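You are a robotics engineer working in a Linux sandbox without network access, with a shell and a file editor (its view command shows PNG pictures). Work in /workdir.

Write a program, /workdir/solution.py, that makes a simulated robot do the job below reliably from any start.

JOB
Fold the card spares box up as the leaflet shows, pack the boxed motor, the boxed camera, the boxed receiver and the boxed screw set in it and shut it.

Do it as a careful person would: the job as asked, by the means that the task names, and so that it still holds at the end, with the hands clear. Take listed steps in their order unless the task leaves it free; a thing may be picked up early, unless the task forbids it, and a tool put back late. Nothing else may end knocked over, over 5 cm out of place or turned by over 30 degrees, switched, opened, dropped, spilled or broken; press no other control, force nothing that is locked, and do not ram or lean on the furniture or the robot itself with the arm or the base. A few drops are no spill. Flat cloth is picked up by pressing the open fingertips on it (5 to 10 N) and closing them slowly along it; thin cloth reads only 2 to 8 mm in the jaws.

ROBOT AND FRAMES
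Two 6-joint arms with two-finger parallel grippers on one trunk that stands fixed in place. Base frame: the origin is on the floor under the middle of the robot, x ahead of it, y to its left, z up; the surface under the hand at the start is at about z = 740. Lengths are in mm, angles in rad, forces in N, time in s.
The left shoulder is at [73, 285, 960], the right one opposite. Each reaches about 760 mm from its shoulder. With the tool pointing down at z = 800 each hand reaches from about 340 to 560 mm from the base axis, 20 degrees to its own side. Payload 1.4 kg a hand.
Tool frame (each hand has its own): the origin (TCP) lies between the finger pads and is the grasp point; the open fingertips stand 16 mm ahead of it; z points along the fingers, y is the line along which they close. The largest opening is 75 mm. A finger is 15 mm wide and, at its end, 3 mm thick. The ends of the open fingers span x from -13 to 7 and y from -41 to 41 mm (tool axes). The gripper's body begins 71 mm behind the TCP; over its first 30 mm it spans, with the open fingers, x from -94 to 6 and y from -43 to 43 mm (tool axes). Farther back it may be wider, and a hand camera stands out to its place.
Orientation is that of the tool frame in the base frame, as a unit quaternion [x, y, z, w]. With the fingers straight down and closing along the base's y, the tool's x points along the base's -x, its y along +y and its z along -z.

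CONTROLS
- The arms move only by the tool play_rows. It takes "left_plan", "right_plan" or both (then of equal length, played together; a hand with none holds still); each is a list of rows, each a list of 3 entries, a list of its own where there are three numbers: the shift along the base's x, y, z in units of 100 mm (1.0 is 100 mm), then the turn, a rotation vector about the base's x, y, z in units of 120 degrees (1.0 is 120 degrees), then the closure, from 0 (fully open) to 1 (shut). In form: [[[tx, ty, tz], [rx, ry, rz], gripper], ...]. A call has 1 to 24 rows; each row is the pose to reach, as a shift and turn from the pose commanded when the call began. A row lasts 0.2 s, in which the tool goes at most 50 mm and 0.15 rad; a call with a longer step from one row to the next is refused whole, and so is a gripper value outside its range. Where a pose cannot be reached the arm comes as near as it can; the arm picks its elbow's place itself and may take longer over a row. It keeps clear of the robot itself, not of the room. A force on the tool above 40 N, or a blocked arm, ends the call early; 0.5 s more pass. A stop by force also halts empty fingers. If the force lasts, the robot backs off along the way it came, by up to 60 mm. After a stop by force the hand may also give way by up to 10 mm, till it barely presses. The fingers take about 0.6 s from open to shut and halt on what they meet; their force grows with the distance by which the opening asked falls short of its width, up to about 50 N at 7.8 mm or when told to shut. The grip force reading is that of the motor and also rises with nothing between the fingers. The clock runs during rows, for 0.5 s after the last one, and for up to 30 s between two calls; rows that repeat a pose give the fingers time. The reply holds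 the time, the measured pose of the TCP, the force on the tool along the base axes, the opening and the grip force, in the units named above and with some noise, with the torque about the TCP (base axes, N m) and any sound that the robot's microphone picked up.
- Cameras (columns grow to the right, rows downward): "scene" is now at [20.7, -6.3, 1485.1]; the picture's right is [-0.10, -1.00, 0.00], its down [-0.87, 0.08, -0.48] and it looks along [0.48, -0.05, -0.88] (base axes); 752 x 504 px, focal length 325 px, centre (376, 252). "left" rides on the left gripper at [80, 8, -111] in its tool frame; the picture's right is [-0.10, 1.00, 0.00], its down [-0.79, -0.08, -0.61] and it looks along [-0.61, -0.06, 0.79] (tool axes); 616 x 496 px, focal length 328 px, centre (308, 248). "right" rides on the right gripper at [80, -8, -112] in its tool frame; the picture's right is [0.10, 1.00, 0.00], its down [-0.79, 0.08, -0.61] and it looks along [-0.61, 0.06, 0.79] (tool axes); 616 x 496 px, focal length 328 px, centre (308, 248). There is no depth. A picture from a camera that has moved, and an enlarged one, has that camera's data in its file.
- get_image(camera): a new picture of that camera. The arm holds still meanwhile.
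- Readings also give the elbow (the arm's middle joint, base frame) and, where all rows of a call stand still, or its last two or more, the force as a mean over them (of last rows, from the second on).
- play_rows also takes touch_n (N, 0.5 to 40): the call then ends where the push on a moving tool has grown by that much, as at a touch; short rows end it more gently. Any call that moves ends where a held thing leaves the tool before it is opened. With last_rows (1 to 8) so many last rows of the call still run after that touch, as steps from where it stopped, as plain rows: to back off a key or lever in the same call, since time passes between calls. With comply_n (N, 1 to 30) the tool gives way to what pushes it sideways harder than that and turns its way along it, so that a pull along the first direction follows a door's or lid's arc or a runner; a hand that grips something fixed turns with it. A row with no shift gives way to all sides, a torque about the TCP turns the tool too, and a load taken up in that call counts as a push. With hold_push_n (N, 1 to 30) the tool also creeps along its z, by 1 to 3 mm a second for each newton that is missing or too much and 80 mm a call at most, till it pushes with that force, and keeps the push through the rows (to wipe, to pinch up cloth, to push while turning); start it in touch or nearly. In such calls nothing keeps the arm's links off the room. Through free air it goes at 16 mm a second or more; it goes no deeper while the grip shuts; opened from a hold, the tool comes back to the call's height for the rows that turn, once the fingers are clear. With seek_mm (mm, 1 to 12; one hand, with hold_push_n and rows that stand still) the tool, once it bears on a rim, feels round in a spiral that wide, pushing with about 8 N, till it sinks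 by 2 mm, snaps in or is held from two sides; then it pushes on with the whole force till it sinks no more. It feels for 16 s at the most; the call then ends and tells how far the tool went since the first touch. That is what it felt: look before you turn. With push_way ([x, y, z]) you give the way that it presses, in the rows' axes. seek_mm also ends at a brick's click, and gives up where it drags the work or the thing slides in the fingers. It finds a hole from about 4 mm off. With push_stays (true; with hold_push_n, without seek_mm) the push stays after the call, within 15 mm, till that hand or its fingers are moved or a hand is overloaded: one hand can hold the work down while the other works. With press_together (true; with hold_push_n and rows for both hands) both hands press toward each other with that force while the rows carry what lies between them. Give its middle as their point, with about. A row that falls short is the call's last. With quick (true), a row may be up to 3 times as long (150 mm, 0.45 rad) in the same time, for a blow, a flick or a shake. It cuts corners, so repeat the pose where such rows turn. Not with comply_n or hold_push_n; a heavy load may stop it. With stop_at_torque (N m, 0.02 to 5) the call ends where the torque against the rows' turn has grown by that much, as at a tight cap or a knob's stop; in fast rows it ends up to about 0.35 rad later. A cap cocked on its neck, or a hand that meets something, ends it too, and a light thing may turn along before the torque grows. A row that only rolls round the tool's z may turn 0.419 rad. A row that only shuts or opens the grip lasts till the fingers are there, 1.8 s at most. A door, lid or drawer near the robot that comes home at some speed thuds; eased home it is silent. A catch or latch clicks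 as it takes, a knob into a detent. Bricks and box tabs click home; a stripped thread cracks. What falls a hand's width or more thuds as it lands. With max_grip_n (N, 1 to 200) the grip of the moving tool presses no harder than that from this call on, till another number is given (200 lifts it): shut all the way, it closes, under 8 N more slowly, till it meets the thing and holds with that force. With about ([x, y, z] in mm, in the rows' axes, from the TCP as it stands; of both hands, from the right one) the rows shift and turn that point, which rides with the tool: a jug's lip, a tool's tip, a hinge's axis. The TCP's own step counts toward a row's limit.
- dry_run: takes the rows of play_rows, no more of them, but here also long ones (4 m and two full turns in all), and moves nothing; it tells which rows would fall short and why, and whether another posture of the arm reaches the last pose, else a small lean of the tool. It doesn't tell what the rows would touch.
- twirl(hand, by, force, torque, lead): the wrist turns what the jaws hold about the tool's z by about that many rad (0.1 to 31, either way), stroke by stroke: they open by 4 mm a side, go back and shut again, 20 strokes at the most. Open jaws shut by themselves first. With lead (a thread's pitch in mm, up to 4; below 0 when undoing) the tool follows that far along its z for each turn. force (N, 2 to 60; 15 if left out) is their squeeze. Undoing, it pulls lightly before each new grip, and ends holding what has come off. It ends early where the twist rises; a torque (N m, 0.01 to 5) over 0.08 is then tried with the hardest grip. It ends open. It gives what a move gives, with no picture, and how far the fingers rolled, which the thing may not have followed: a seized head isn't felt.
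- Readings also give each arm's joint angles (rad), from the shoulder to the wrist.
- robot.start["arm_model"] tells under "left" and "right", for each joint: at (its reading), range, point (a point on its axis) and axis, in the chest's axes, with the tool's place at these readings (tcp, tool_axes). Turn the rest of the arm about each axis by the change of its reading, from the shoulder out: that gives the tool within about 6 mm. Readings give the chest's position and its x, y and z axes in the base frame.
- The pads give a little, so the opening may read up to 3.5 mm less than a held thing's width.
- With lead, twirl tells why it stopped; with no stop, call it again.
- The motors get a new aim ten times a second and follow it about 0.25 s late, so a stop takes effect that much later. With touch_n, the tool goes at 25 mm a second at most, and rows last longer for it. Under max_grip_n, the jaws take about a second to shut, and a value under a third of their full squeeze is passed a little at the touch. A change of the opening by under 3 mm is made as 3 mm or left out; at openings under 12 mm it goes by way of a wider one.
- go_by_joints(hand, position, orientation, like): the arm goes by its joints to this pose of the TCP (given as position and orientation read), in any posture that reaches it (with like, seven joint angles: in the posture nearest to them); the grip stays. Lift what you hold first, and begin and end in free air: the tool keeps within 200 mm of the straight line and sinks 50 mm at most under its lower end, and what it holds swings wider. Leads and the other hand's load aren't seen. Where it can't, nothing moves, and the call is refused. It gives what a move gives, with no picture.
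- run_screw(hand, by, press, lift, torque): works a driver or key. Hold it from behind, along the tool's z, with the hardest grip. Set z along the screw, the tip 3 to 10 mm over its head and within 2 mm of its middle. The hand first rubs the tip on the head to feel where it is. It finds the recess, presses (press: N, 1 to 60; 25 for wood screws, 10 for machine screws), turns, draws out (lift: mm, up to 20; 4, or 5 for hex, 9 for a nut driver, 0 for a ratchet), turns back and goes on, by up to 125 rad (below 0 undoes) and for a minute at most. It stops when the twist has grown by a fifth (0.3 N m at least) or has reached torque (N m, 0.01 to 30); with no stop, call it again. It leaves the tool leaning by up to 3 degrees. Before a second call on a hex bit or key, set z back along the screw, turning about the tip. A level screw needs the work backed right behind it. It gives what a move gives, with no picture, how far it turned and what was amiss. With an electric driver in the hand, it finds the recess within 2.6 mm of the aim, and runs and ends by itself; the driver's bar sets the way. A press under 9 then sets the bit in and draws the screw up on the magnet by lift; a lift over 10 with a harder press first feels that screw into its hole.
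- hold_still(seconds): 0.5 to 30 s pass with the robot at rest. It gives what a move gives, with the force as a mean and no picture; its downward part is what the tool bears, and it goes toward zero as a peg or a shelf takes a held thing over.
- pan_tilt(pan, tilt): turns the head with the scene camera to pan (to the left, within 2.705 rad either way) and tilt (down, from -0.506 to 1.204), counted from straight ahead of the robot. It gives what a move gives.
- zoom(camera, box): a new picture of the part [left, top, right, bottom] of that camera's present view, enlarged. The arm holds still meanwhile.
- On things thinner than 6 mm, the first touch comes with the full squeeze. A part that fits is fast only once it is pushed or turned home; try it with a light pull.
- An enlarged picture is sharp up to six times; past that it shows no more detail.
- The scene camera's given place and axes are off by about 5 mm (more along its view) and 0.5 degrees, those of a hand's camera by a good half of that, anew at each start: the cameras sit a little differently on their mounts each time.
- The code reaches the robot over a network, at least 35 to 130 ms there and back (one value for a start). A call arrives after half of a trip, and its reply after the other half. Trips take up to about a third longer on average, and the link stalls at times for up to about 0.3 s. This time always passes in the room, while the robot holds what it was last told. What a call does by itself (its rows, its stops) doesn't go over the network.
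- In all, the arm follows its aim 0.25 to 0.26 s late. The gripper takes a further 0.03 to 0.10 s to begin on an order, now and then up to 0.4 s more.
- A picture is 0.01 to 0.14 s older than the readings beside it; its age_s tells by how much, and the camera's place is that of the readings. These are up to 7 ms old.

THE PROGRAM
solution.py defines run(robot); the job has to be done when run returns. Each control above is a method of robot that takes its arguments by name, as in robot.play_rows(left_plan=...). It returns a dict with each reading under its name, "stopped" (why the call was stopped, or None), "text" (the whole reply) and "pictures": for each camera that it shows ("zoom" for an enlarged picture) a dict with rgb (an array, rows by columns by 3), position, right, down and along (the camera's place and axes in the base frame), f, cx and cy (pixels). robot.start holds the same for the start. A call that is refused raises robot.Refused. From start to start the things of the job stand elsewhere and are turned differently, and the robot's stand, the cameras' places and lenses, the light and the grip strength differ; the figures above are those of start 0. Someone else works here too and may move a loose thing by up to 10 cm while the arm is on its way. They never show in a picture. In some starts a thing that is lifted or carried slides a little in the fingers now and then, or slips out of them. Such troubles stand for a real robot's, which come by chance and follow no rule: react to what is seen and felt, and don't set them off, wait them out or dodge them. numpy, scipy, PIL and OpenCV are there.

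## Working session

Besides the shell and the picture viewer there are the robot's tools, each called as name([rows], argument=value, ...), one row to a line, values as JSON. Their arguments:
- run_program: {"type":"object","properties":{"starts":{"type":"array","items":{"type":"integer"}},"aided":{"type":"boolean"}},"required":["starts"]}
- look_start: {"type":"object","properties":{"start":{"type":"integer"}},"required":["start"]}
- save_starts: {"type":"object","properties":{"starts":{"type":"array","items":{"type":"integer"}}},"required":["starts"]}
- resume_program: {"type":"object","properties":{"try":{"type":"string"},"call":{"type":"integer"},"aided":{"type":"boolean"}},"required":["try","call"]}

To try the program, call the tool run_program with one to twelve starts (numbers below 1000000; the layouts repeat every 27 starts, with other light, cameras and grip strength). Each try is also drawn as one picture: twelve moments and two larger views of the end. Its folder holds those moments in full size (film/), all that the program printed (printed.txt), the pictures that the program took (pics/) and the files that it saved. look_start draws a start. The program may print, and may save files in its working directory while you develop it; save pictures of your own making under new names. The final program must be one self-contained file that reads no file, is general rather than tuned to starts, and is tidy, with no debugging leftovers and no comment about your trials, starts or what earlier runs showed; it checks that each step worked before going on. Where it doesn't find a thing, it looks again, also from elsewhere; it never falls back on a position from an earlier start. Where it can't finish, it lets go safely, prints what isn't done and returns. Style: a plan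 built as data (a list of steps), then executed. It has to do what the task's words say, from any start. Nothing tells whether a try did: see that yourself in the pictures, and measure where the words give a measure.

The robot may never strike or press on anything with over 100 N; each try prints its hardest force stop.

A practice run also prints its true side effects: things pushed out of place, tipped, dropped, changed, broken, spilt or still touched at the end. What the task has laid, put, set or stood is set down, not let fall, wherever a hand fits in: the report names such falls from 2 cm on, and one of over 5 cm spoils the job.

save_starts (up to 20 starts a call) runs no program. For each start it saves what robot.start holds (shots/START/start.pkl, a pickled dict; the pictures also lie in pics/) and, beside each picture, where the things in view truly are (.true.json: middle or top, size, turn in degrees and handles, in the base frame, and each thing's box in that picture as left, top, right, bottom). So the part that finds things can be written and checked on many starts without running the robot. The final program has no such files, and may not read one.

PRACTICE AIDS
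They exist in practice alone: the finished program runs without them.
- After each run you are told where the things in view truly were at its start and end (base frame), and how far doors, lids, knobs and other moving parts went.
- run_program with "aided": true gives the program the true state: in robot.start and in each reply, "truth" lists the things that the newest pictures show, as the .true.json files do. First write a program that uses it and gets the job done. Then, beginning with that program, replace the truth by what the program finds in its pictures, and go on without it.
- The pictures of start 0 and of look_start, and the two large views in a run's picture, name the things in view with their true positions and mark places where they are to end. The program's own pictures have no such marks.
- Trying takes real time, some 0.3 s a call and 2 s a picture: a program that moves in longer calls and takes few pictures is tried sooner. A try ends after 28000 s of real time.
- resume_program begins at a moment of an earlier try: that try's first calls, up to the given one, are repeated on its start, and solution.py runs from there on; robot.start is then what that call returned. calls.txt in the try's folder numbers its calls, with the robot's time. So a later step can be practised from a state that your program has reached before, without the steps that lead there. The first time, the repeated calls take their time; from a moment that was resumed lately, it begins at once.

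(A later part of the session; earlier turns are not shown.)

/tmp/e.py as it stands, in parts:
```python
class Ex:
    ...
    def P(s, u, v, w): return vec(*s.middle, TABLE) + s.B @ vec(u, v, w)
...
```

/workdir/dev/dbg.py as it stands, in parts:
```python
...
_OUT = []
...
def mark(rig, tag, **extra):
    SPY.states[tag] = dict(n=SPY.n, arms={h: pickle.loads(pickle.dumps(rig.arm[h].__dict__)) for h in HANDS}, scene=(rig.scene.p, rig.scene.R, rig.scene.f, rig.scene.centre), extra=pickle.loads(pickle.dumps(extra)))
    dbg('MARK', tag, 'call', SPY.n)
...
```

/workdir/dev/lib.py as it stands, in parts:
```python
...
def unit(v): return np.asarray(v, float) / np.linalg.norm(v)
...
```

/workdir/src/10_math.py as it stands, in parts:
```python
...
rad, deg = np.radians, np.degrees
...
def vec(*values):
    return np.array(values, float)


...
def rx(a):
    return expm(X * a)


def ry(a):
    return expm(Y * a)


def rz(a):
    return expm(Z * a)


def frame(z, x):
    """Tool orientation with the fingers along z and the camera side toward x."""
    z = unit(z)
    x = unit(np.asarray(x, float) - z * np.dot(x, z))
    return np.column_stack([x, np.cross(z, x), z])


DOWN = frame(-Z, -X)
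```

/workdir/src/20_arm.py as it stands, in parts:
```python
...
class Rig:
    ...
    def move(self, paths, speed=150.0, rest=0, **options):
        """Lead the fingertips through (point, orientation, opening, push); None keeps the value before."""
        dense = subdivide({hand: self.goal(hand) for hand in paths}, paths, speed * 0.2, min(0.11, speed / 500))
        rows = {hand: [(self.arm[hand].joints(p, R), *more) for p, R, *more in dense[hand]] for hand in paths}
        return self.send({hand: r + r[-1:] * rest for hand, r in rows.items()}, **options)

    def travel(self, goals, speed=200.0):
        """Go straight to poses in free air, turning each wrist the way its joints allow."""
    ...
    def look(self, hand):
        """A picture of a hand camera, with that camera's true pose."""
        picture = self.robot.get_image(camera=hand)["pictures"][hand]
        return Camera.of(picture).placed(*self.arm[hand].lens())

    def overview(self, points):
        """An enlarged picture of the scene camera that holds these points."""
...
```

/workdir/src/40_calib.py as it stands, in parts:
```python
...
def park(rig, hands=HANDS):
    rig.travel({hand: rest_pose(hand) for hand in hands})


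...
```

View /workdir/pics/m.png

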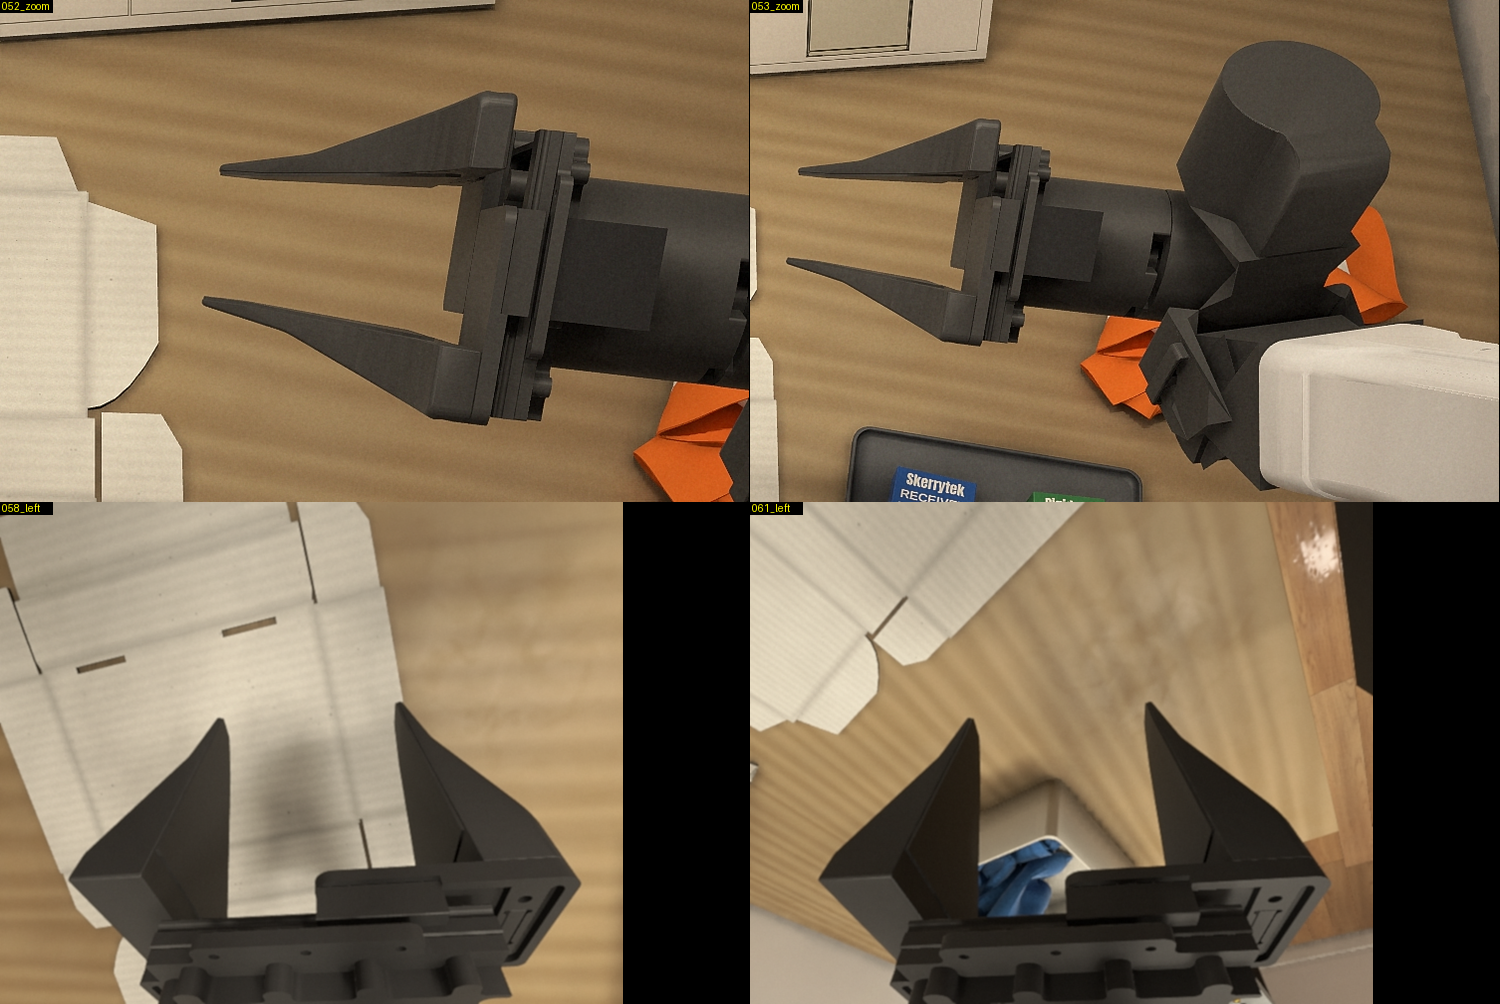

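```bash
cd /workdir
cat > dev/e4.py <<'EOF'
def experiment(rig, st):
    e = Ex(rig, st); P = e.P; e.hands = ['left']
    p = vec(400, 0, 1020); d = unit(p - rig.scene.p); zt = unit(np.cross(d, X) * -1); zt = zt * np.sign(zt[1])
    rig.travel({'right': (p, frame(zt, -np.cross(d, zt)), 0.)}); rig.overview([p + 20 * zt, p - 130 * zt]); rig.overview([p + 20 * zt, p - 330 * zt])
    park(rig, ['right'])
    def T(p, R, off, o, f=(0, 0, 0)):
        return (P(*p) - e.B @ R @ vec(*off), e.B @ R, o, e.B @ vec(*f))
    def H(f, w=4): return T((20, -100, w), rx(rad(18)) @ frame(-Z, -Y), (0, 0, 0), 75., (0, 0, -f))
    def G(lean, spin=90, yaw=0, roll=0): return rz(rad(yaw)) @ ry(rad(roll)) @ rx(-rad(lean)) @ rz(rad(spin)) @ DOWN
    A, Bo = (6, -39, 0), (6, 39, 0); ua, ub = 60, -18
    def z(): return SPY.T.get('left side', {}).get('centre', [0, 0, 0])[2] - 741
    def snap(t, track=False):
        e.snap(t, track); _OUT[-1] += ' z%s o%.1f g%.0f' % (z(), rig.arm['left'].width, [l for l in SPY.log if 'left_force' in l][-1]['left_finger_force'])
    R0 = G(-10, yaw=-8); f = (0, -6, 0)
    rig.travel({'right': H(0, 30), 'left': T((ua, 150, 40), R0, A, 75.)})
    rig.move({'right': [H(0), H(14)]}, 25)
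    rig.travel({'left': T((ua, 150, 15), R0, A, 75.)})
    rig.move({'left': [T((ua, v, 0), R0, A, 75., f) for v, f in ((149, (0, 0, 0)), (149, (0, 0, -2)), (142, (0, -2, -2)), (142, (0, -6, -2)))] +
        [T((ua, 142, 21), R, A, 75., f) for R in (R0, G(-10, 90, -8, -12), G(-10, 90, 0, -12))] + [T((ub, 142, 5), G(-10, 90, 5, -12), Bo, 75., f)] +
        [T((ub, 141, 22), G(0, 90, 5), (6, 39, -17), 75., (0, -4, 0)), T((ub, 141, 22), G(35, 90, 5), (6, 39, -17), 75., (0, -3, 0))]}, 20); snap('under')
    if z() < 8: return
    rig.move({'left': [T((ub, 141, 22), G(35 + 15 * t, 90 - 90 * t), (6 * (1 - t), (75 - 40 * t) / 2 + 1.5 * (1 - t), -17 - 4 * t), 75. - 40 * t, (0, -2 + 2 * t, 0)) for t in np.linspace(0, 1, 7)]}, 40); snap('spun'); rig.look('left')
    def K(th, o, f=0, r=25.): return T((ub, 96.5 + r * np.cos(rad(th)), 1.5 + r * np.sin(rad(th))), G(90 - th, 0), (0, 0, 0), o, (0, 0, -f))
    rig.move({'left': [T((ub, 139, 23), G(50, 0), (0, 8, -21), 16.)]}, 20); snap('half')
    rig.move({'right': [H(0), H(0, 30)]}, 40)
    rig.move({'left': [K(40, 0.)]}, 20, rest=3); snap('shut'); rig.look('left')
    park(rig, ['right'])
    mark(rig, 'pinched', middle=e.middle, angle=e.angle)
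    for th in (70, 100, 120, 130):
        rig.move({'left': [K(t, 0., 5) for t in np.linspace(th - 30, th, 4)]}, 60); snap('at %d' % th)
        rig.move({'left': [K(t, 0., 5) for t in np.linspace(th, th - 30, 4)] + [K(th - 30, 0.), K(th - 30, 30.)]}, 60, rest=2); snap('open')
        rig.move({'left': [K(th - 30, 0.)]}, 60, rest=3)
EOF
dev/go dev/e4.py 006 cal
```

```text
smoke ok 48 calls 151 rowsresume 006_start1 37
```

resume_program(try="006_start1", call=37, aided=true)

```text
start 1: the program ran to its end; ended at 145 s after 42 calls; force stops 0; side effects: none; picture: runs/023_start1/film.png
truly, at the start (base frame, mm): card spares box middle [364.0, 94.0, 741.0], turned -83.0 degrees; boxed motor middle [292.0, -143.0, 759.0], turned -96.0 degrees; card spares box inside top [366.0, 94.0, 743.0], turned -83.0 degrees; boxed camera middle [289.0, -233.0, 758.0], turned -88.0 degrees; boxed receiver middle [384.0, -148.0, 754.0], turned -96.0 degrees; boxed screw set middle [381.0, -238.0, 755.0], turned -88.0 degrees; card spares box right front ear middle [277.0, -36.0, 741.0], turned to -0.0 degrees (shut 90.0, open 0.0); card spares box front wall middle [266.0, 82.0, 741.0], turned to -0.0 degrees (shut 90.0, open 0.0); card spares box wall top middle [240.0, 79.0, 741.0], turned to -0.0 degrees (shut 90.0, open 0.0); card spares box inner wall middle [215.0, 76.0, 741.0], turned to 0.0 degrees (shut 90.0, open 0.0); card spares box right side middle [378.0, -24.0, 741.0], turned to 0.0 degrees (shut 90.0, open 0.0); card spares box left front ear middle [249.0, 200.0, 741.0], turned to -0.0 degrees (shut 90.0, open 0.0); order tray middle [337.0, -191.0, 745.0], turned -92.0 degrees; card spares box left side middle [350.0, 212.0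, 741.0], turned to 0.0 degrees (shut 90.0, open 0.0); card spares box right back ear middle [476.0, -12.0, 741.0], turned to 0.0 degrees (shut 90.0, open 0.0); card spares box back wall middle [463.0, 106.0, 741.0], turned to -0.0 degrees (shut 90.0, open 0.0)
truly, at the end (base frame, mm): card spares box middle [343.0, 68.0, 742.0], turned -75.0 degrees; boxed motor middle [292.0, -151.0, 759.0], turned -94.0 degrees; card spares box inside top [345.0, 69.0, 743.0], turned -75.0 degrees; boxed camera middle [292.0, -241.0, 758.0], turned -87.0 degrees; boxed receiver middle [384.0, -154.0, 754.0], turned -94.0 degrees; boxed screw set middle [384.0, -244.0, 755.0], turned -86.0 degrees; card spares box left side middle [312.0, 183.0, 742.0], turned to 0.0 degrees (shut 90.0, open 0.0); card spares box left front ear middle [214.0, 157.0, 742.0], turned to 0.6 degrees (shut 90.0, open 0.0); card spares box back wall middle [439.0, 94.0, 741.0], turned to -0.0 degrees (shut 90.0, open 0.0); card spares box front wall middle [247.0, 42.0, 742.0], turned to 0.6 degrees (shut 90.0, open 0.0); card spares box wall top middle [222.0, 36.0, 742.0], turned to -0.0 degrees (shut 90.0, open 0.0); card spares box lid middle [530.0, 119.0, 741.0], turned to 0.0 degrees (shut 90.0, open 0.0); card spares box inner wall middle [198.0, 29.0, 742.0], turned to -0.0 degrees (shut 90.0, open 0.0); card spares box right side middle [374.0, -47.0, 742.0], turned to 1.2 degrees (shut 90.0, open 0.0); card spares box right back ear middle [469.0, -21.0, 742.0], turned to 0.6 degrees (shut 90.0, open 0.0); card spares box right front ear middle [276.0, -73.0, 742.0], turned to 0.1 degrees (shut 90.0, open 0.0)
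truly, parts that move: card spares box right front ear turns from 90 (shut) to 0 (open) degrees: -0 at the start, -0 to 0.3 on the way, 0.1 at the end; card spares box front wall turns from 90 (shut) to 0 (open) degrees: -0 at the start, -0 to 1.9 on the way, 0.6 at the end; card spares box wall top turns from 90 (shut) to 0 (open) degrees: -0 at the start, -0 to -0 on the way, -0 at the end; card spares box inner wall turns from 90 (shut) to 0 (open) degrees: 0 at the start, 0 to 0 on the way, -0 at the end; card spares box right side turns from 90 (shut) to 0 (open) degrees: 0 at the start, 0 to 9.4 on the way, 1.2 at the end; card spares box left front ear turns from 90 (shut) to 0 (open) degrees: -0 at the start, -0 to 0.6 on the way, 0.6 at the end; card spares box left side turns from 90 (shut) to 0 (open) degrees: 0 at the start, -0.1 to 2.3 on the way, 0 at the end; card spares box right back ear turns from 90 (shut) to 0 (open) degrees: 0 at the start, 0 to 0.6 on the way, 0.6 at the end
```

```bash
cd /workdir; dev/o; ls runs/023*/pics | grep png | tr '\n' ' '
```

```text
== 023_start1
48 under | box 364,93,749 -83 4  B=1 F=1 L=2 rlw=1 R=4 L [ 21.  141.8   4.6] [-2.2  3.5  3.1] z18.0 o74.6 g1
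51 spun | box 349,69,757 -76 9  B=2 F=2 L=2 rbe=1 rlw=2 R=9 L [  7.1 130.9  15.8] [4.2 7.7 0.4] z35.0 o34.7 g0
54 half | box 348,69,750 -75 5  B=1 F=1 L=2 rbe=1 rlw=2 R=5 L [  3.1 128.6   8.9] [-1.1  1.5  2.1] z19.0 o16.0 g0
57 shut | box 346,67,742 -75 0  F=1 lfe=1 L=1 rbe=1 rlw=2 R=1 L [-14.7 116.1  14.5] [ 2.2  1.6 -1.6] z1.0 o0.0 g45
MARK pinched call 59
61 at 70 | box 345,66,742 -75 0  F=1 lfe=1 R=1 L [-17.5 106.7  17.3] [-0.4  1.2 -2.3] z1.0 o0.0 g45
63 open | box 345,66,742 -75 0  F=1 lfe=1 R=1 L [-15.6 116.4  18.1] [-1.1 -0.6 -1.2] z1.0 o29.9 g0
66 at 100 | box 345,66,742 -75 0  F=1 lfe=1 R=1 L [-13.5  84.6  17.9] [-2.5  3.4 -0.1] z1.0 o0.0 g45
68 open | box 345,66,742 -75 0  F=1 lfe=1 R=1 L [-16.5 105.4  26.3] [-0.7 -0.3 -1.5] z1.0 o29.9 g0
71 at 120 | box 345,66,742 -75 0  F=1 lfe=1 R=1 L [-10.   69.1   8.7] [-2.4  3.3  0.8] z1.0 o0.0 g45
73 open | box 345,66,742 -75 0  F=1 lfe=1 R=1 L [-17.3  96.9  25.8] [ 0.2 -0.1 -2.1] z1.0 o29.9 g0
76 at 130 | box 345,66,742 -75 0  F=1 lfe=1 R=1 L [-7.2 64.8  5.1] [-1.8  2.3  3. ] z1.0 o0.0 g45
78 open | box 343,68,742 -75 0  F=1 lfe=1 R=1 L [-14.8  94.4  26.2] [-0.9  0.3 -2. ] z1.0 o29.9 g0
051_zoom.png 052_zoom.png 064_zoom.png 068_zoom.png 069_left.png 071_zoom.png 075_zoom.png 076_left.png 080_zoom.png 082_zoom.png 086_zoom.png 088_zoom.png 092_zoom.png 094_zoom.png 098_zoom.png 100_zoom.png 
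```

```bash
cd /workdir && ls -la . src dev runs | head -120
```

```text
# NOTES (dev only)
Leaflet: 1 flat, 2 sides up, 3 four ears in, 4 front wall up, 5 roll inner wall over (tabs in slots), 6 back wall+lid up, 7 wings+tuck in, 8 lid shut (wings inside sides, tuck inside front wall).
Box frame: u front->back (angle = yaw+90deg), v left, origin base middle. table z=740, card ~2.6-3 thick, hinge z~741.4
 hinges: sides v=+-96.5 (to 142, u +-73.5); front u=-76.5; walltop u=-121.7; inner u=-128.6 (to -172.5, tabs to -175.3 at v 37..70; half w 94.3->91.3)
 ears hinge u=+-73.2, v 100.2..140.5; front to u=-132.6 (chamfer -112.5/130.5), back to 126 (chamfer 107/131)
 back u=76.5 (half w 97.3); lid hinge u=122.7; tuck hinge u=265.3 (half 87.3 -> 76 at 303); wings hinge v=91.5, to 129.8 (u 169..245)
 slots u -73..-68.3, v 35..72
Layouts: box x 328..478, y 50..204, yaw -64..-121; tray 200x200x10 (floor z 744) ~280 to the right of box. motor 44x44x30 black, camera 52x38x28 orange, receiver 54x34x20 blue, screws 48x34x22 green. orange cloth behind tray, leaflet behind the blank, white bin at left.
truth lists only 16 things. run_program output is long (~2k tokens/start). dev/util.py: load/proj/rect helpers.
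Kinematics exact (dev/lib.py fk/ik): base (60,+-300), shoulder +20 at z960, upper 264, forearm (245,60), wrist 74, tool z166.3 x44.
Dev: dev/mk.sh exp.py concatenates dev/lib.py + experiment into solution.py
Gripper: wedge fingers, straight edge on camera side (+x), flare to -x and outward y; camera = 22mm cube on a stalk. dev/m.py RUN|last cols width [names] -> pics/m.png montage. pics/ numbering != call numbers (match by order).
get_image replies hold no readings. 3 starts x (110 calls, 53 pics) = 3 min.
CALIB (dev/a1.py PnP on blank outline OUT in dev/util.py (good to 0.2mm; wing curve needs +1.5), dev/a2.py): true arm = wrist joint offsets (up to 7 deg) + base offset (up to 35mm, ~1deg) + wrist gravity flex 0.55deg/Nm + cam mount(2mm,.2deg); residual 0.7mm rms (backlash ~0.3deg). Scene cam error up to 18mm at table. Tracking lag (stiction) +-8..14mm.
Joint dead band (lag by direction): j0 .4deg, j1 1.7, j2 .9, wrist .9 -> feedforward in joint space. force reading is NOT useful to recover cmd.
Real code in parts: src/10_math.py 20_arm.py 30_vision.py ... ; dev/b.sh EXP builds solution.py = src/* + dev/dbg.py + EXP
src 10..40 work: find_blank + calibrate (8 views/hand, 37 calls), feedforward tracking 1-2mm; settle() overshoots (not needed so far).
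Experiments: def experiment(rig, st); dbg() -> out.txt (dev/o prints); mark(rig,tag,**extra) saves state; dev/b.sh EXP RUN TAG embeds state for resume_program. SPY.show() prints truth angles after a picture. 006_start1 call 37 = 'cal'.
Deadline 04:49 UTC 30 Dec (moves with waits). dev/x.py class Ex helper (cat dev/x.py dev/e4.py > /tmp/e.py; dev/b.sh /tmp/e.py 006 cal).
PHYSICS: flap lifted by friction with UPRIGHT finger (tilt 0 or -10), pressed 10mm beyond edge (~4N); tilt>=8deg outward rides over. Tip on card reads w=3.6, on table 0.7. Hold-down cmd w=-12 gives 8N. Wrist is soft (~0.5N/mm). White tub at left: left forearm hits it at 65deg outward tilt.
.:
total 76
drwxr-xr-x  8 agent agent  4096 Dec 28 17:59 .
drwxr-xr-x 22 root  root   4096 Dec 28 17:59 ..
drwxr-xr-x  2 agent agent  4096 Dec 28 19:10 dev
drwxr-xr-x  2 agent agent  4096 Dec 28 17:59 pics
drwxr-xr-x 25 agent agent  4096 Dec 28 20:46 runs
drwxr-xr-x 29 agent agent  4096 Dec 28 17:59 shots
-rw-r--r--  1 agent agent 34269 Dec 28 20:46 solution.py
drwxr-xr-x  2 agent agent  4096 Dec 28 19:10 src
drwxr-xr-x  3 agent agent  4096 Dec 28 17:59 start0

dev:
total 204
drwxr-xr-x 2 agent agent   4096 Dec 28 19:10 .
drwxr-xr-x 8 agent agent   4096 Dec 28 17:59 ..
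-rw-r--r-- 1 agent agent   3774 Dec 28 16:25 a1.py
-rw-r--r-- 1 agent agent   1610 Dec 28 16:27 a2.py
-rw-r--r-- 1 agent agent   1508 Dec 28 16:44 a3.py
-rw-r--r-- 1 agent agent    820 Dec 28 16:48 a4.py
-rw-r--r-- 1 agent agent    736 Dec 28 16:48 a5.py
-rw-r--r-- 1 agent agent    621 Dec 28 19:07 a6.py
-rwxr-xr-x 1 agent agent    441 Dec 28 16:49 b.sh
-rw-r--r-- 1 agent agent 108538 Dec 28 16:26 cal.pkl
-rw-r--r-- 1 agent agent   3361 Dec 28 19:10 dbg.py
-rw-r--r-- 1 agent agent    854 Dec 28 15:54 e1.py
-rw-r--r-- 1 agent agent   1666 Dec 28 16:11 e2.py
-rw-r--r-- 1 agent agent    654 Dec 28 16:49 e3.py
-rw-r--r-- 1 agent agent   2702 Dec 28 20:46 e4.py
-rwxr-xr-x 1 agent agent    159 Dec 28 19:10 go
-rw-r--r-- 1 agent agent    910 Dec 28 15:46 kin.py
-rw-r--r-- 1 agent agent   6487 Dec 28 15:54 lib.py
-rwxr-xr-x 1 agent agent   1310 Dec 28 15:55 m.py
-rwxr-xr-x 1 agent agent     59 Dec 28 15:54 mk.sh
-rwxr-xr-x 1 agent agent    131 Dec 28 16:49 o
-rw-r--r-- 1 agent agent   1993 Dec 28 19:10 smoke.py
-rw-r--r-- 1 agent agent   2468 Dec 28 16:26 util.py
-rw-r--r-- 1 agent agent   1461 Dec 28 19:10 x.py

runs:
total 100
drwxr-xr-x 25 agent agent 4096 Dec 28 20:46 .
drwxr-xr-x  8 agent agent 4096 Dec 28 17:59 ..
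drwxr-xr-x  3 agent agent 4096 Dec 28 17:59 003_start0
drwxr-xr-x  2 agent agent 4096 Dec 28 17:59 004_start0
drwxr-xr-x  2 agent agent 4096 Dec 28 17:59 005_start1
drwxr-xr-x  2 agent agent 4096 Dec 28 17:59 005_start14
drwxr-xr-x  2 agent agent 4096 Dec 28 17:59 005_start25
drwxr-xr-x  2 agent agent 4096 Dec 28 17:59 006_start1
drwxr-xr-x  2 agent agent 4096 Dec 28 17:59 007_start1
drwxr-xr-x  2 agent agent 4096 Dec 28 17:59 008_start1
drwxr-xr-x  4 agent agent 4096 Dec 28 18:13 009_start1
drwxr-xr-x  4 agent agent 4096 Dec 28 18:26 010_start1
drwxr-xr-x  4 agent agent 4096 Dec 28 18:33 011_start1
drwxr-xr-x  4 agent agent 4096 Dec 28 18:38 012_start1
drwxr-xr-x  4 agent agent 4096 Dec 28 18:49 013_start1
drwxr-xr-x  3 agent agent 4096 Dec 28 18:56 014_start1
drwxr-xr-x  4 agent agent 4096 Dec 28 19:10 015_start1
drwxr-xr-x  4 agent agent 4096 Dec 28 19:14 016_start1
drwxr-xr-x  4 agent agent 4096 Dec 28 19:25 017_start1
drwxr-xr-x  4 agent agent 4096 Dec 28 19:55 018_start1
drwxr-xr-x  4 agent agent 4096 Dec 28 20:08 019_start1
drwxr-xr-x  4 agent agent 4096 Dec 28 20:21 020_start1
drwxr-xr-x  4 agent agent 4096 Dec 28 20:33 021_start1
drwxr-xr-x  4 agent agent 4096 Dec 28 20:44 022_start1
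drwxr-xr-x  4 agent agent 4096 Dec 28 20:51 023_start1

src:
total 44
drwxr-xr-x 2 agent agent  4096 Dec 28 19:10 .
drwxr-xr-x 8 agent agent  4096 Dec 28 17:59 ..
-rw-r--r-- 1 agent agent  1012 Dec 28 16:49 10_math.py
-rw-r--r-- 1 agent agent 10992 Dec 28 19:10 20_arm.py
-rw-r--r-- 1 agent agent  8203 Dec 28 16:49 30_vision.py
-rw-r--r-- 1 agent agent  4147 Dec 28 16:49 40_calib.py
```

```bash
cd /workdir && cat src/10_math.py src/20_arm.py
```

```text
import cv2
import numpy as np
from scipy.ndimage import map_coordinates
from scipy.optimize import least_squares
from scipy.spatial.transform import Rotation

# ---------------------------------------------------------------- geometry

X, Y, Z = np.eye(3)
rad, deg = np.radians, np.degrees
TABLE = 740.0


class Failed(Exception):
    """A step could not be done."""


def vec(*values):
    return np.array(values, float)


def norm(v):
    return float(np.linalg.norm(v))


def unit(v):
    return np.asarray(v, float) / norm(v)


def expm(v):
    return cv2.Rodrigues(np.asarray(v, float))[0]


def logm(R):
    return Rotation.from_matrix(R).as_rotvec()


def rx(a):
    return expm(X * a)


def ry(a):
    return expm(Y * a)


def rz(a):
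    return expm(Z * a)


def frame(z, x):
    """Tool orientation with the fingers along z and the camera side toward x."""
    z = unit(z)
    x = unit(np.asarray(x, float) - z * np.dot(x, z))
    return np.column_stack([x, np.cross(z, x), z])


DOWN = frame(-Z, -X)


# ---------------------------------------------------------------- arms

HANDS = ("left", "right")
SIDE = {"left": 1.0, "right": -1.0}
OTHER = {"left": "right", "right": "left"}
JOINT_LOW = vec(-2.583, -1.536, 0.42, -1.536, 0.035, -2.059)
JOINT_HIGH = vec(3.019, 2.059, 3.054, 1.536, 3.107, 2.059)
TOOL_AT_ZERO = np.array([[0.0, 0, 1], [0, 1, 0], [-1, 0, 0]])
WRIST_TO_TCP = vec(44, 0, 166.3)
TCP_TO_TIP = vec(0, 0, 16)
FULL_OPENING = 75.0
JOINT_GIVE = 1e-3 / vec(80, 80, 80, 12, 12, 10)
WRIST_FLEX = vec(0, 0, 0, 0.11, 0.11, 0)
NO_PUSH = np.zeros(3)


def chain(hand, q):
    """TCP position and orientation, and each joint's point and axis."""
    s = -SIDE[hand]
    base = vec(60, 300 * SIDE[hand], 960)
    R0 = rz(s * q[0])
    R1 = R0 @ ry(q[1])
    R2 = R1 @ ry(q[2] - np.pi / 2)
    R3 = R2 @ ry(q[3])
    R4 = R3 @ rz(-s * (q[4] - np.pi / 2))
    R = R4 @ rx(s * q[5]) @ TOOL_AT_ZERO
    shoulder = base + 20 * R0[:, 0]
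    elbow = shoulder + 264 * R1[:, 2]
    forearm = elbow + R2 @ vec(245, 0, 60)
    wrist = forearm + 74 * R3[:, 0]
    points = np.array([base, shoulder, elbow, forearm, wrist, wrist])
    axes = np.array([s * Z, R0[:, 1], R0[:, 1], R0[:, 1], -s * R3[:, 2], s * R4[:, 0]])
    return wrist + R @ WRIST_TO_TCP, R, points, axes


def inverse(hand, p, R):
    """Joint angles for a TCP pose; beyond reach the elbow comes out straight."""
    s = -SIDE[hand]
    w = p - R @ WRIST_TO_TCP - vec(60, 300 * SIDE[hand], 960)
    yaw = np.arctan2(w[1], w[0])
    M = rz(-yaw) @ R @ TOOL_AT_ZERO.T
    pitch, swing = np.arctan2(-M[2, 0], M[0, 0]), np.arcsin(np.clip(M[1, 0], -1, 1))
    M = rz(-swing) @ ry(-pitch) @ M
    out, up = np.hypot(w[0], w[1]) - 20 - 74 * np.cos(pitch), w[2] + 74 * np.sin(pitch)
    a, b, d = 264.0, np.hypot(245, 60), np.hypot(out, up)
    q1 = np.arctan2(out, up) - np.arccos(np.clip((a * a + d * d - b * b) / (2 * a * d), -1, 1))
    q2 = np.pi - np.arccos(np.clip((a * a + b * b - d * d) / (2 * a * b), -1, 1)) + np.arctan2(60, 245)
    return vec(s * yaw, q1, q2, pitch - q1 - q2 + np.pi / 2, np.pi / 2 - s * swing,
               s * np.arctan2(M[2, 1], M[1, 1]))


def slack(q):
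    """How far the nearest joint is from its end, in rad."""
    return float(np.minimum(q - JOINT_LOW, JOINT_HIGH - q).min())


class Arm:
    """One arm: where its fingertips truly are, and how its joints trail their aim.

    error holds joint offsets (6), base turn (3) and shift (3), camera turn (3)
    and shift (3), and the wrist's droop under its own weight.
    """

    ERROR_MEAN = np.r_[np.zeros(18), rad(0.55)]
    ERROR_SPREAD = np.r_[rad([0.2, 0.5, 0.6, 5, 3, 3]), rad([0.7, 0.7, 1.0]), 25, 15, 6,
                         rad([0.3] * 3), 2.5, 2.5, 3, rad(0.15)]

    def __init__(self, hand, start):
        self.hand = hand
        self.base = vec(60, 300 * SIDE[hand], 900)
        self.error = self.ERROR_MEAN.copy()
        self.read(start)
        p, R = chain(hand, self.q)[:2]
        self.aim = (p, R)
        self.goal, self.strained, self.push = self.q.copy(), self.q.copy(), NO_PUSH
        self.opening = float(start[hand + "_width"])
        self.way = np.zeros(6)
        self.band = rad([0.35, 1.6, 0.85, 0.9, 0.9, 0.9])
        self.bias = np.zeros(6)
        lens = Camera.of(start["pictures"][hand])
        self.mount = (R.T @ (lens.p - p), R.T @ lens.R)

    def read(self, reply):
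        q = np.delete(np.array(reply[self.hand + "_joint angles"], float), 2)
        p, _, points, axes = chain(self.hand, q)
        jacobian = np.cross(axes, p - points).T
        miss = np.array(reply[self.hand + "_position"]) - p
        self.q = q + jacobian.T @ np.linalg.solve(jacobian @ jacobian.T + 1e4 * np.eye(3), miss)
        self.width = float(reply[self.hand + "_width"])
        self.force = np.array(reply[self.hand + "_force"], float)

    def offsets(self, q, error):
        _, R, points, axes = chain(self.hand, q)
        hand_mass = points[4] + 59 * R[:, 2]
        link_mass = (points[3] + points[4]) / 2
        droop = np.zeros(6)
        droop[3] = np.cross(hand_mass - points[3] + 0.45 * (link_mass - points[3]), -Z) @ axes[3]
        droop[4] = np.cross(hand_mass - points[4], -Z) @ axes[4]
        return error[:6] + error[18] * 0.00981 * droop

    def pose(self, q=None, error=None):
        """True pose of the point midway between the fingertips."""
        q = self.q + WRIST_FLEX * (self.q - self.strained) if q is None else q
        error = self.error if error is None else error
        p, R = chain(self.hand, q + self.offsets(q, error))[:2]
        lean = expm(error[6:9])
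        return self.base + lean @ (p + R @ TCP_TO_TIP - self.base) + error[9:12], lean @ R

    def joints(self, tip, R):
        """Joint readings at which the fingertips truly have this pose."""
        lean = expm(self.error[6:9]).T
        p = self.base + lean @ (tip - R @ TCP_TO_TIP - self.error[9:12] - self.base)
        q = inverse(self.hand, p, lean @ R)
        return q - self.offsets(q, self.error)

    def lens(self, q=None, error=None):
        """True pose of the hand camera."""
        error = self.error if error is None else error
        tip, R = self.pose(q, error)
        return tip + R @ (self.mount[0] + error[15:18] - TCP_TO_TIP), R @ expm(error[12:15]) @ self.mount[1]

    def lead(self, q, push):
        """The aim that draws the joints to q against their friction, the fingertips pushing with that force."""
        self.goal, self.push = q, push
        p, R, points, axes = chain(self.hand, q)
        q = q + JOINT_GIVE * (1 + WRIST_FLEX) * (np.cross(axes, p + R @ TCP_TO_TIP - points) @ push)
        self.way = np.clip(self.way + (q - self.strained) / rad(0.12), -1, 1)
        self.strained = q
        aim = np.clip(q + self.way * self.band + self.bias, JOINT_LOW - 0.05 * np.eye(6)[2] + 0.02, JOINT_HIGH - 0.02)
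        return chain(self.hand, aim)[:2]

    def learn(self):
        """After a move through free air, adapt to what each joint fell short by."""
        short = np.clip(self.goal - self.q, -rad(1), rad(1)) * (np.abs(self.way) > 0.99)
        self.band = np.clip(self.band + 0.2 * short * self.way, rad(0.1), rad(2.5))
        self.bias += 0.15 * short


class Rig:
    """Both arms and the cameras, in true coordinates."""

    def __init__(self, robot):
        self.robot = robot
        self.arm = {hand: Arm(hand, robot.start) for hand in HANDS}
        self.scene = Camera.of(robot.start["pictures"]["scene"])
        self.heard = []

    def note(self, reply):
        for arm in self.arm.values():
            arm.read(reply)
        return reply

    def send(self, rows, **options):
        """Play rows of (joint angles, opening, push) for one or both hands; False if stopped."""
        aims = {hand: [(*self.arm[hand].lead(q, push), opening, push) for q, opening, push in rows[hand]]
                for hand in rows}
        last = {hand: (*self.arm[hand].aim, self.arm[hand].opening, NO_PUSH) for hand in rows}
        aims = subdivide(last, aims, 49.0, 0.148)
        for first in range(0, len(next(iter(aims.values()))), 24):
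            plans = {}
            for hand in rows:
                arm, part = self.arm[hand], aims[hand][first:first + 24]
                plans[hand + "_plan"] = [
                    [((p - arm.aim[0]) / 100).tolist(), (logm(R @ arm.aim[1].T) / rad(120)).tolist(),
                     float(np.clip(1 - opening / FULL_OPENING, 0, 1))] for p, R, opening, _ in part]
                arm.aim, arm.opening = part[-1][:2], part[-1][2]
            reply = self.note(self.robot.play_rows(**plans, **options))
            if reply["stopped"]:
                for hand in rows:
                    arm = self.arm[hand]
                    arm.aim, arm.way, arm.push = chain(hand, arm.q)[:2], np.zeros(6), NO_PUSH
                    arm.goal = arm.strained = arm.q.copy()
                return False
        return True

    def goal(self, hand):
        arm = self.arm[hand]
        return (*arm.pose(arm.goal), arm.opening, arm.push)

    def move(self, paths, speed=150.0, rest=0, **options):
        """Lead the fingertips through (point, orientation, opening, push); None keeps the value before."""
        dense = subdivide({hand: self.goal(hand) for hand in paths}, paths, speed * 0.2, min(0.11, speed / 500))
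        rows = {hand: [(self.arm[hand].joints(p, R), *more) for p, R, *more in dense[hand]] for hand in paths}
        return self.send({hand: r + r[-1:] * rest for hand, r in rows.items()}, **options)

    def travel(self, goals, speed=200.0):
        """Go straight to poses in free air, turning each wrist the way its joints allow."""
        paths = {}
        for hand, (p, R, opening, *_) in goals.items():
            arm = self.arm[hand]
            p0, q0, q1 = self.goal(hand)[0], arm.goal, arm.joints(p, R)
            paths[hand] = [(p0 + t * (p - p0), arm.pose(q0 + t * (q1 - q0))[1], opening)
                           for t in (0.2, 0.4, 0.6, 0.8, 0.94, 0.985, 1)]
        done = self.move(paths, speed)
        if done:
            for hand in goals:
                self.arm[hand].learn()
        return done

    def look(self, hand):
        """A picture of a hand camera, with that camera's true pose."""
        picture = self.robot.get_image(camera=hand)["pictures"][hand]
        return Camera.of(picture).placed(*self.arm[hand].lens())

    def overview(self, points):
        """An enlarged picture of the scene camera that holds these points."""
        height, width = self.scene.rgb.shape[:2]
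        pixels = self.scene.project(np.asarray(points, float))
        size = vec(width, height)
        half = size * min(0.5, max(np.max(np.ptp(pixels, axis=0) / size) / 2, 1 / 12))
        middle = np.clip((pixels.min(0) + pixels.max(0)) / 2, half, size - half)
        box = [int(round(v)) for v in np.r_[middle - half, middle + half]]
        picture = self.robot.zoom(camera="scene", box=box)["pictures"]["zoom"]
        return Camera.of(picture).placed(self.scene.p, self.scene.R)


def subdivide(start, paths, shift, turn):
    """Fill in equally long lists of poses so that no step exceeds shift and turn."""
    dense = {hand: [] for hand in paths}
    for poses in zip(*paths.values()):
        end = {hand: tuple(old if new is None else new for new, old in zip((*pose, NO_PUSH), start[hand]))
               for hand, pose in zip(paths, poses)}
        steps = {hand: (end[hand][0] - start[hand][0], logm(end[hand][1] @ start[hand][1].T),
                        end[hand][3] - start[hand][3]) for hand in paths}
        count = max(1, *(int(np.ceil(max(norm(d) / shift, norm(w) / turn, norm(f) / shift)))
                         for d, w, f in steps.values()))
        for hand, (d, w, f) in steps.items():
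            p, R, opening, push = start[hand]
            dense[hand] += [(p + t * d, expm(t * w) @ R, opening + t * (end[hand][2] - opening), push + t * f)
                            for t in np.arange(1, count + 1) / count]
        start = end
    return dense
```

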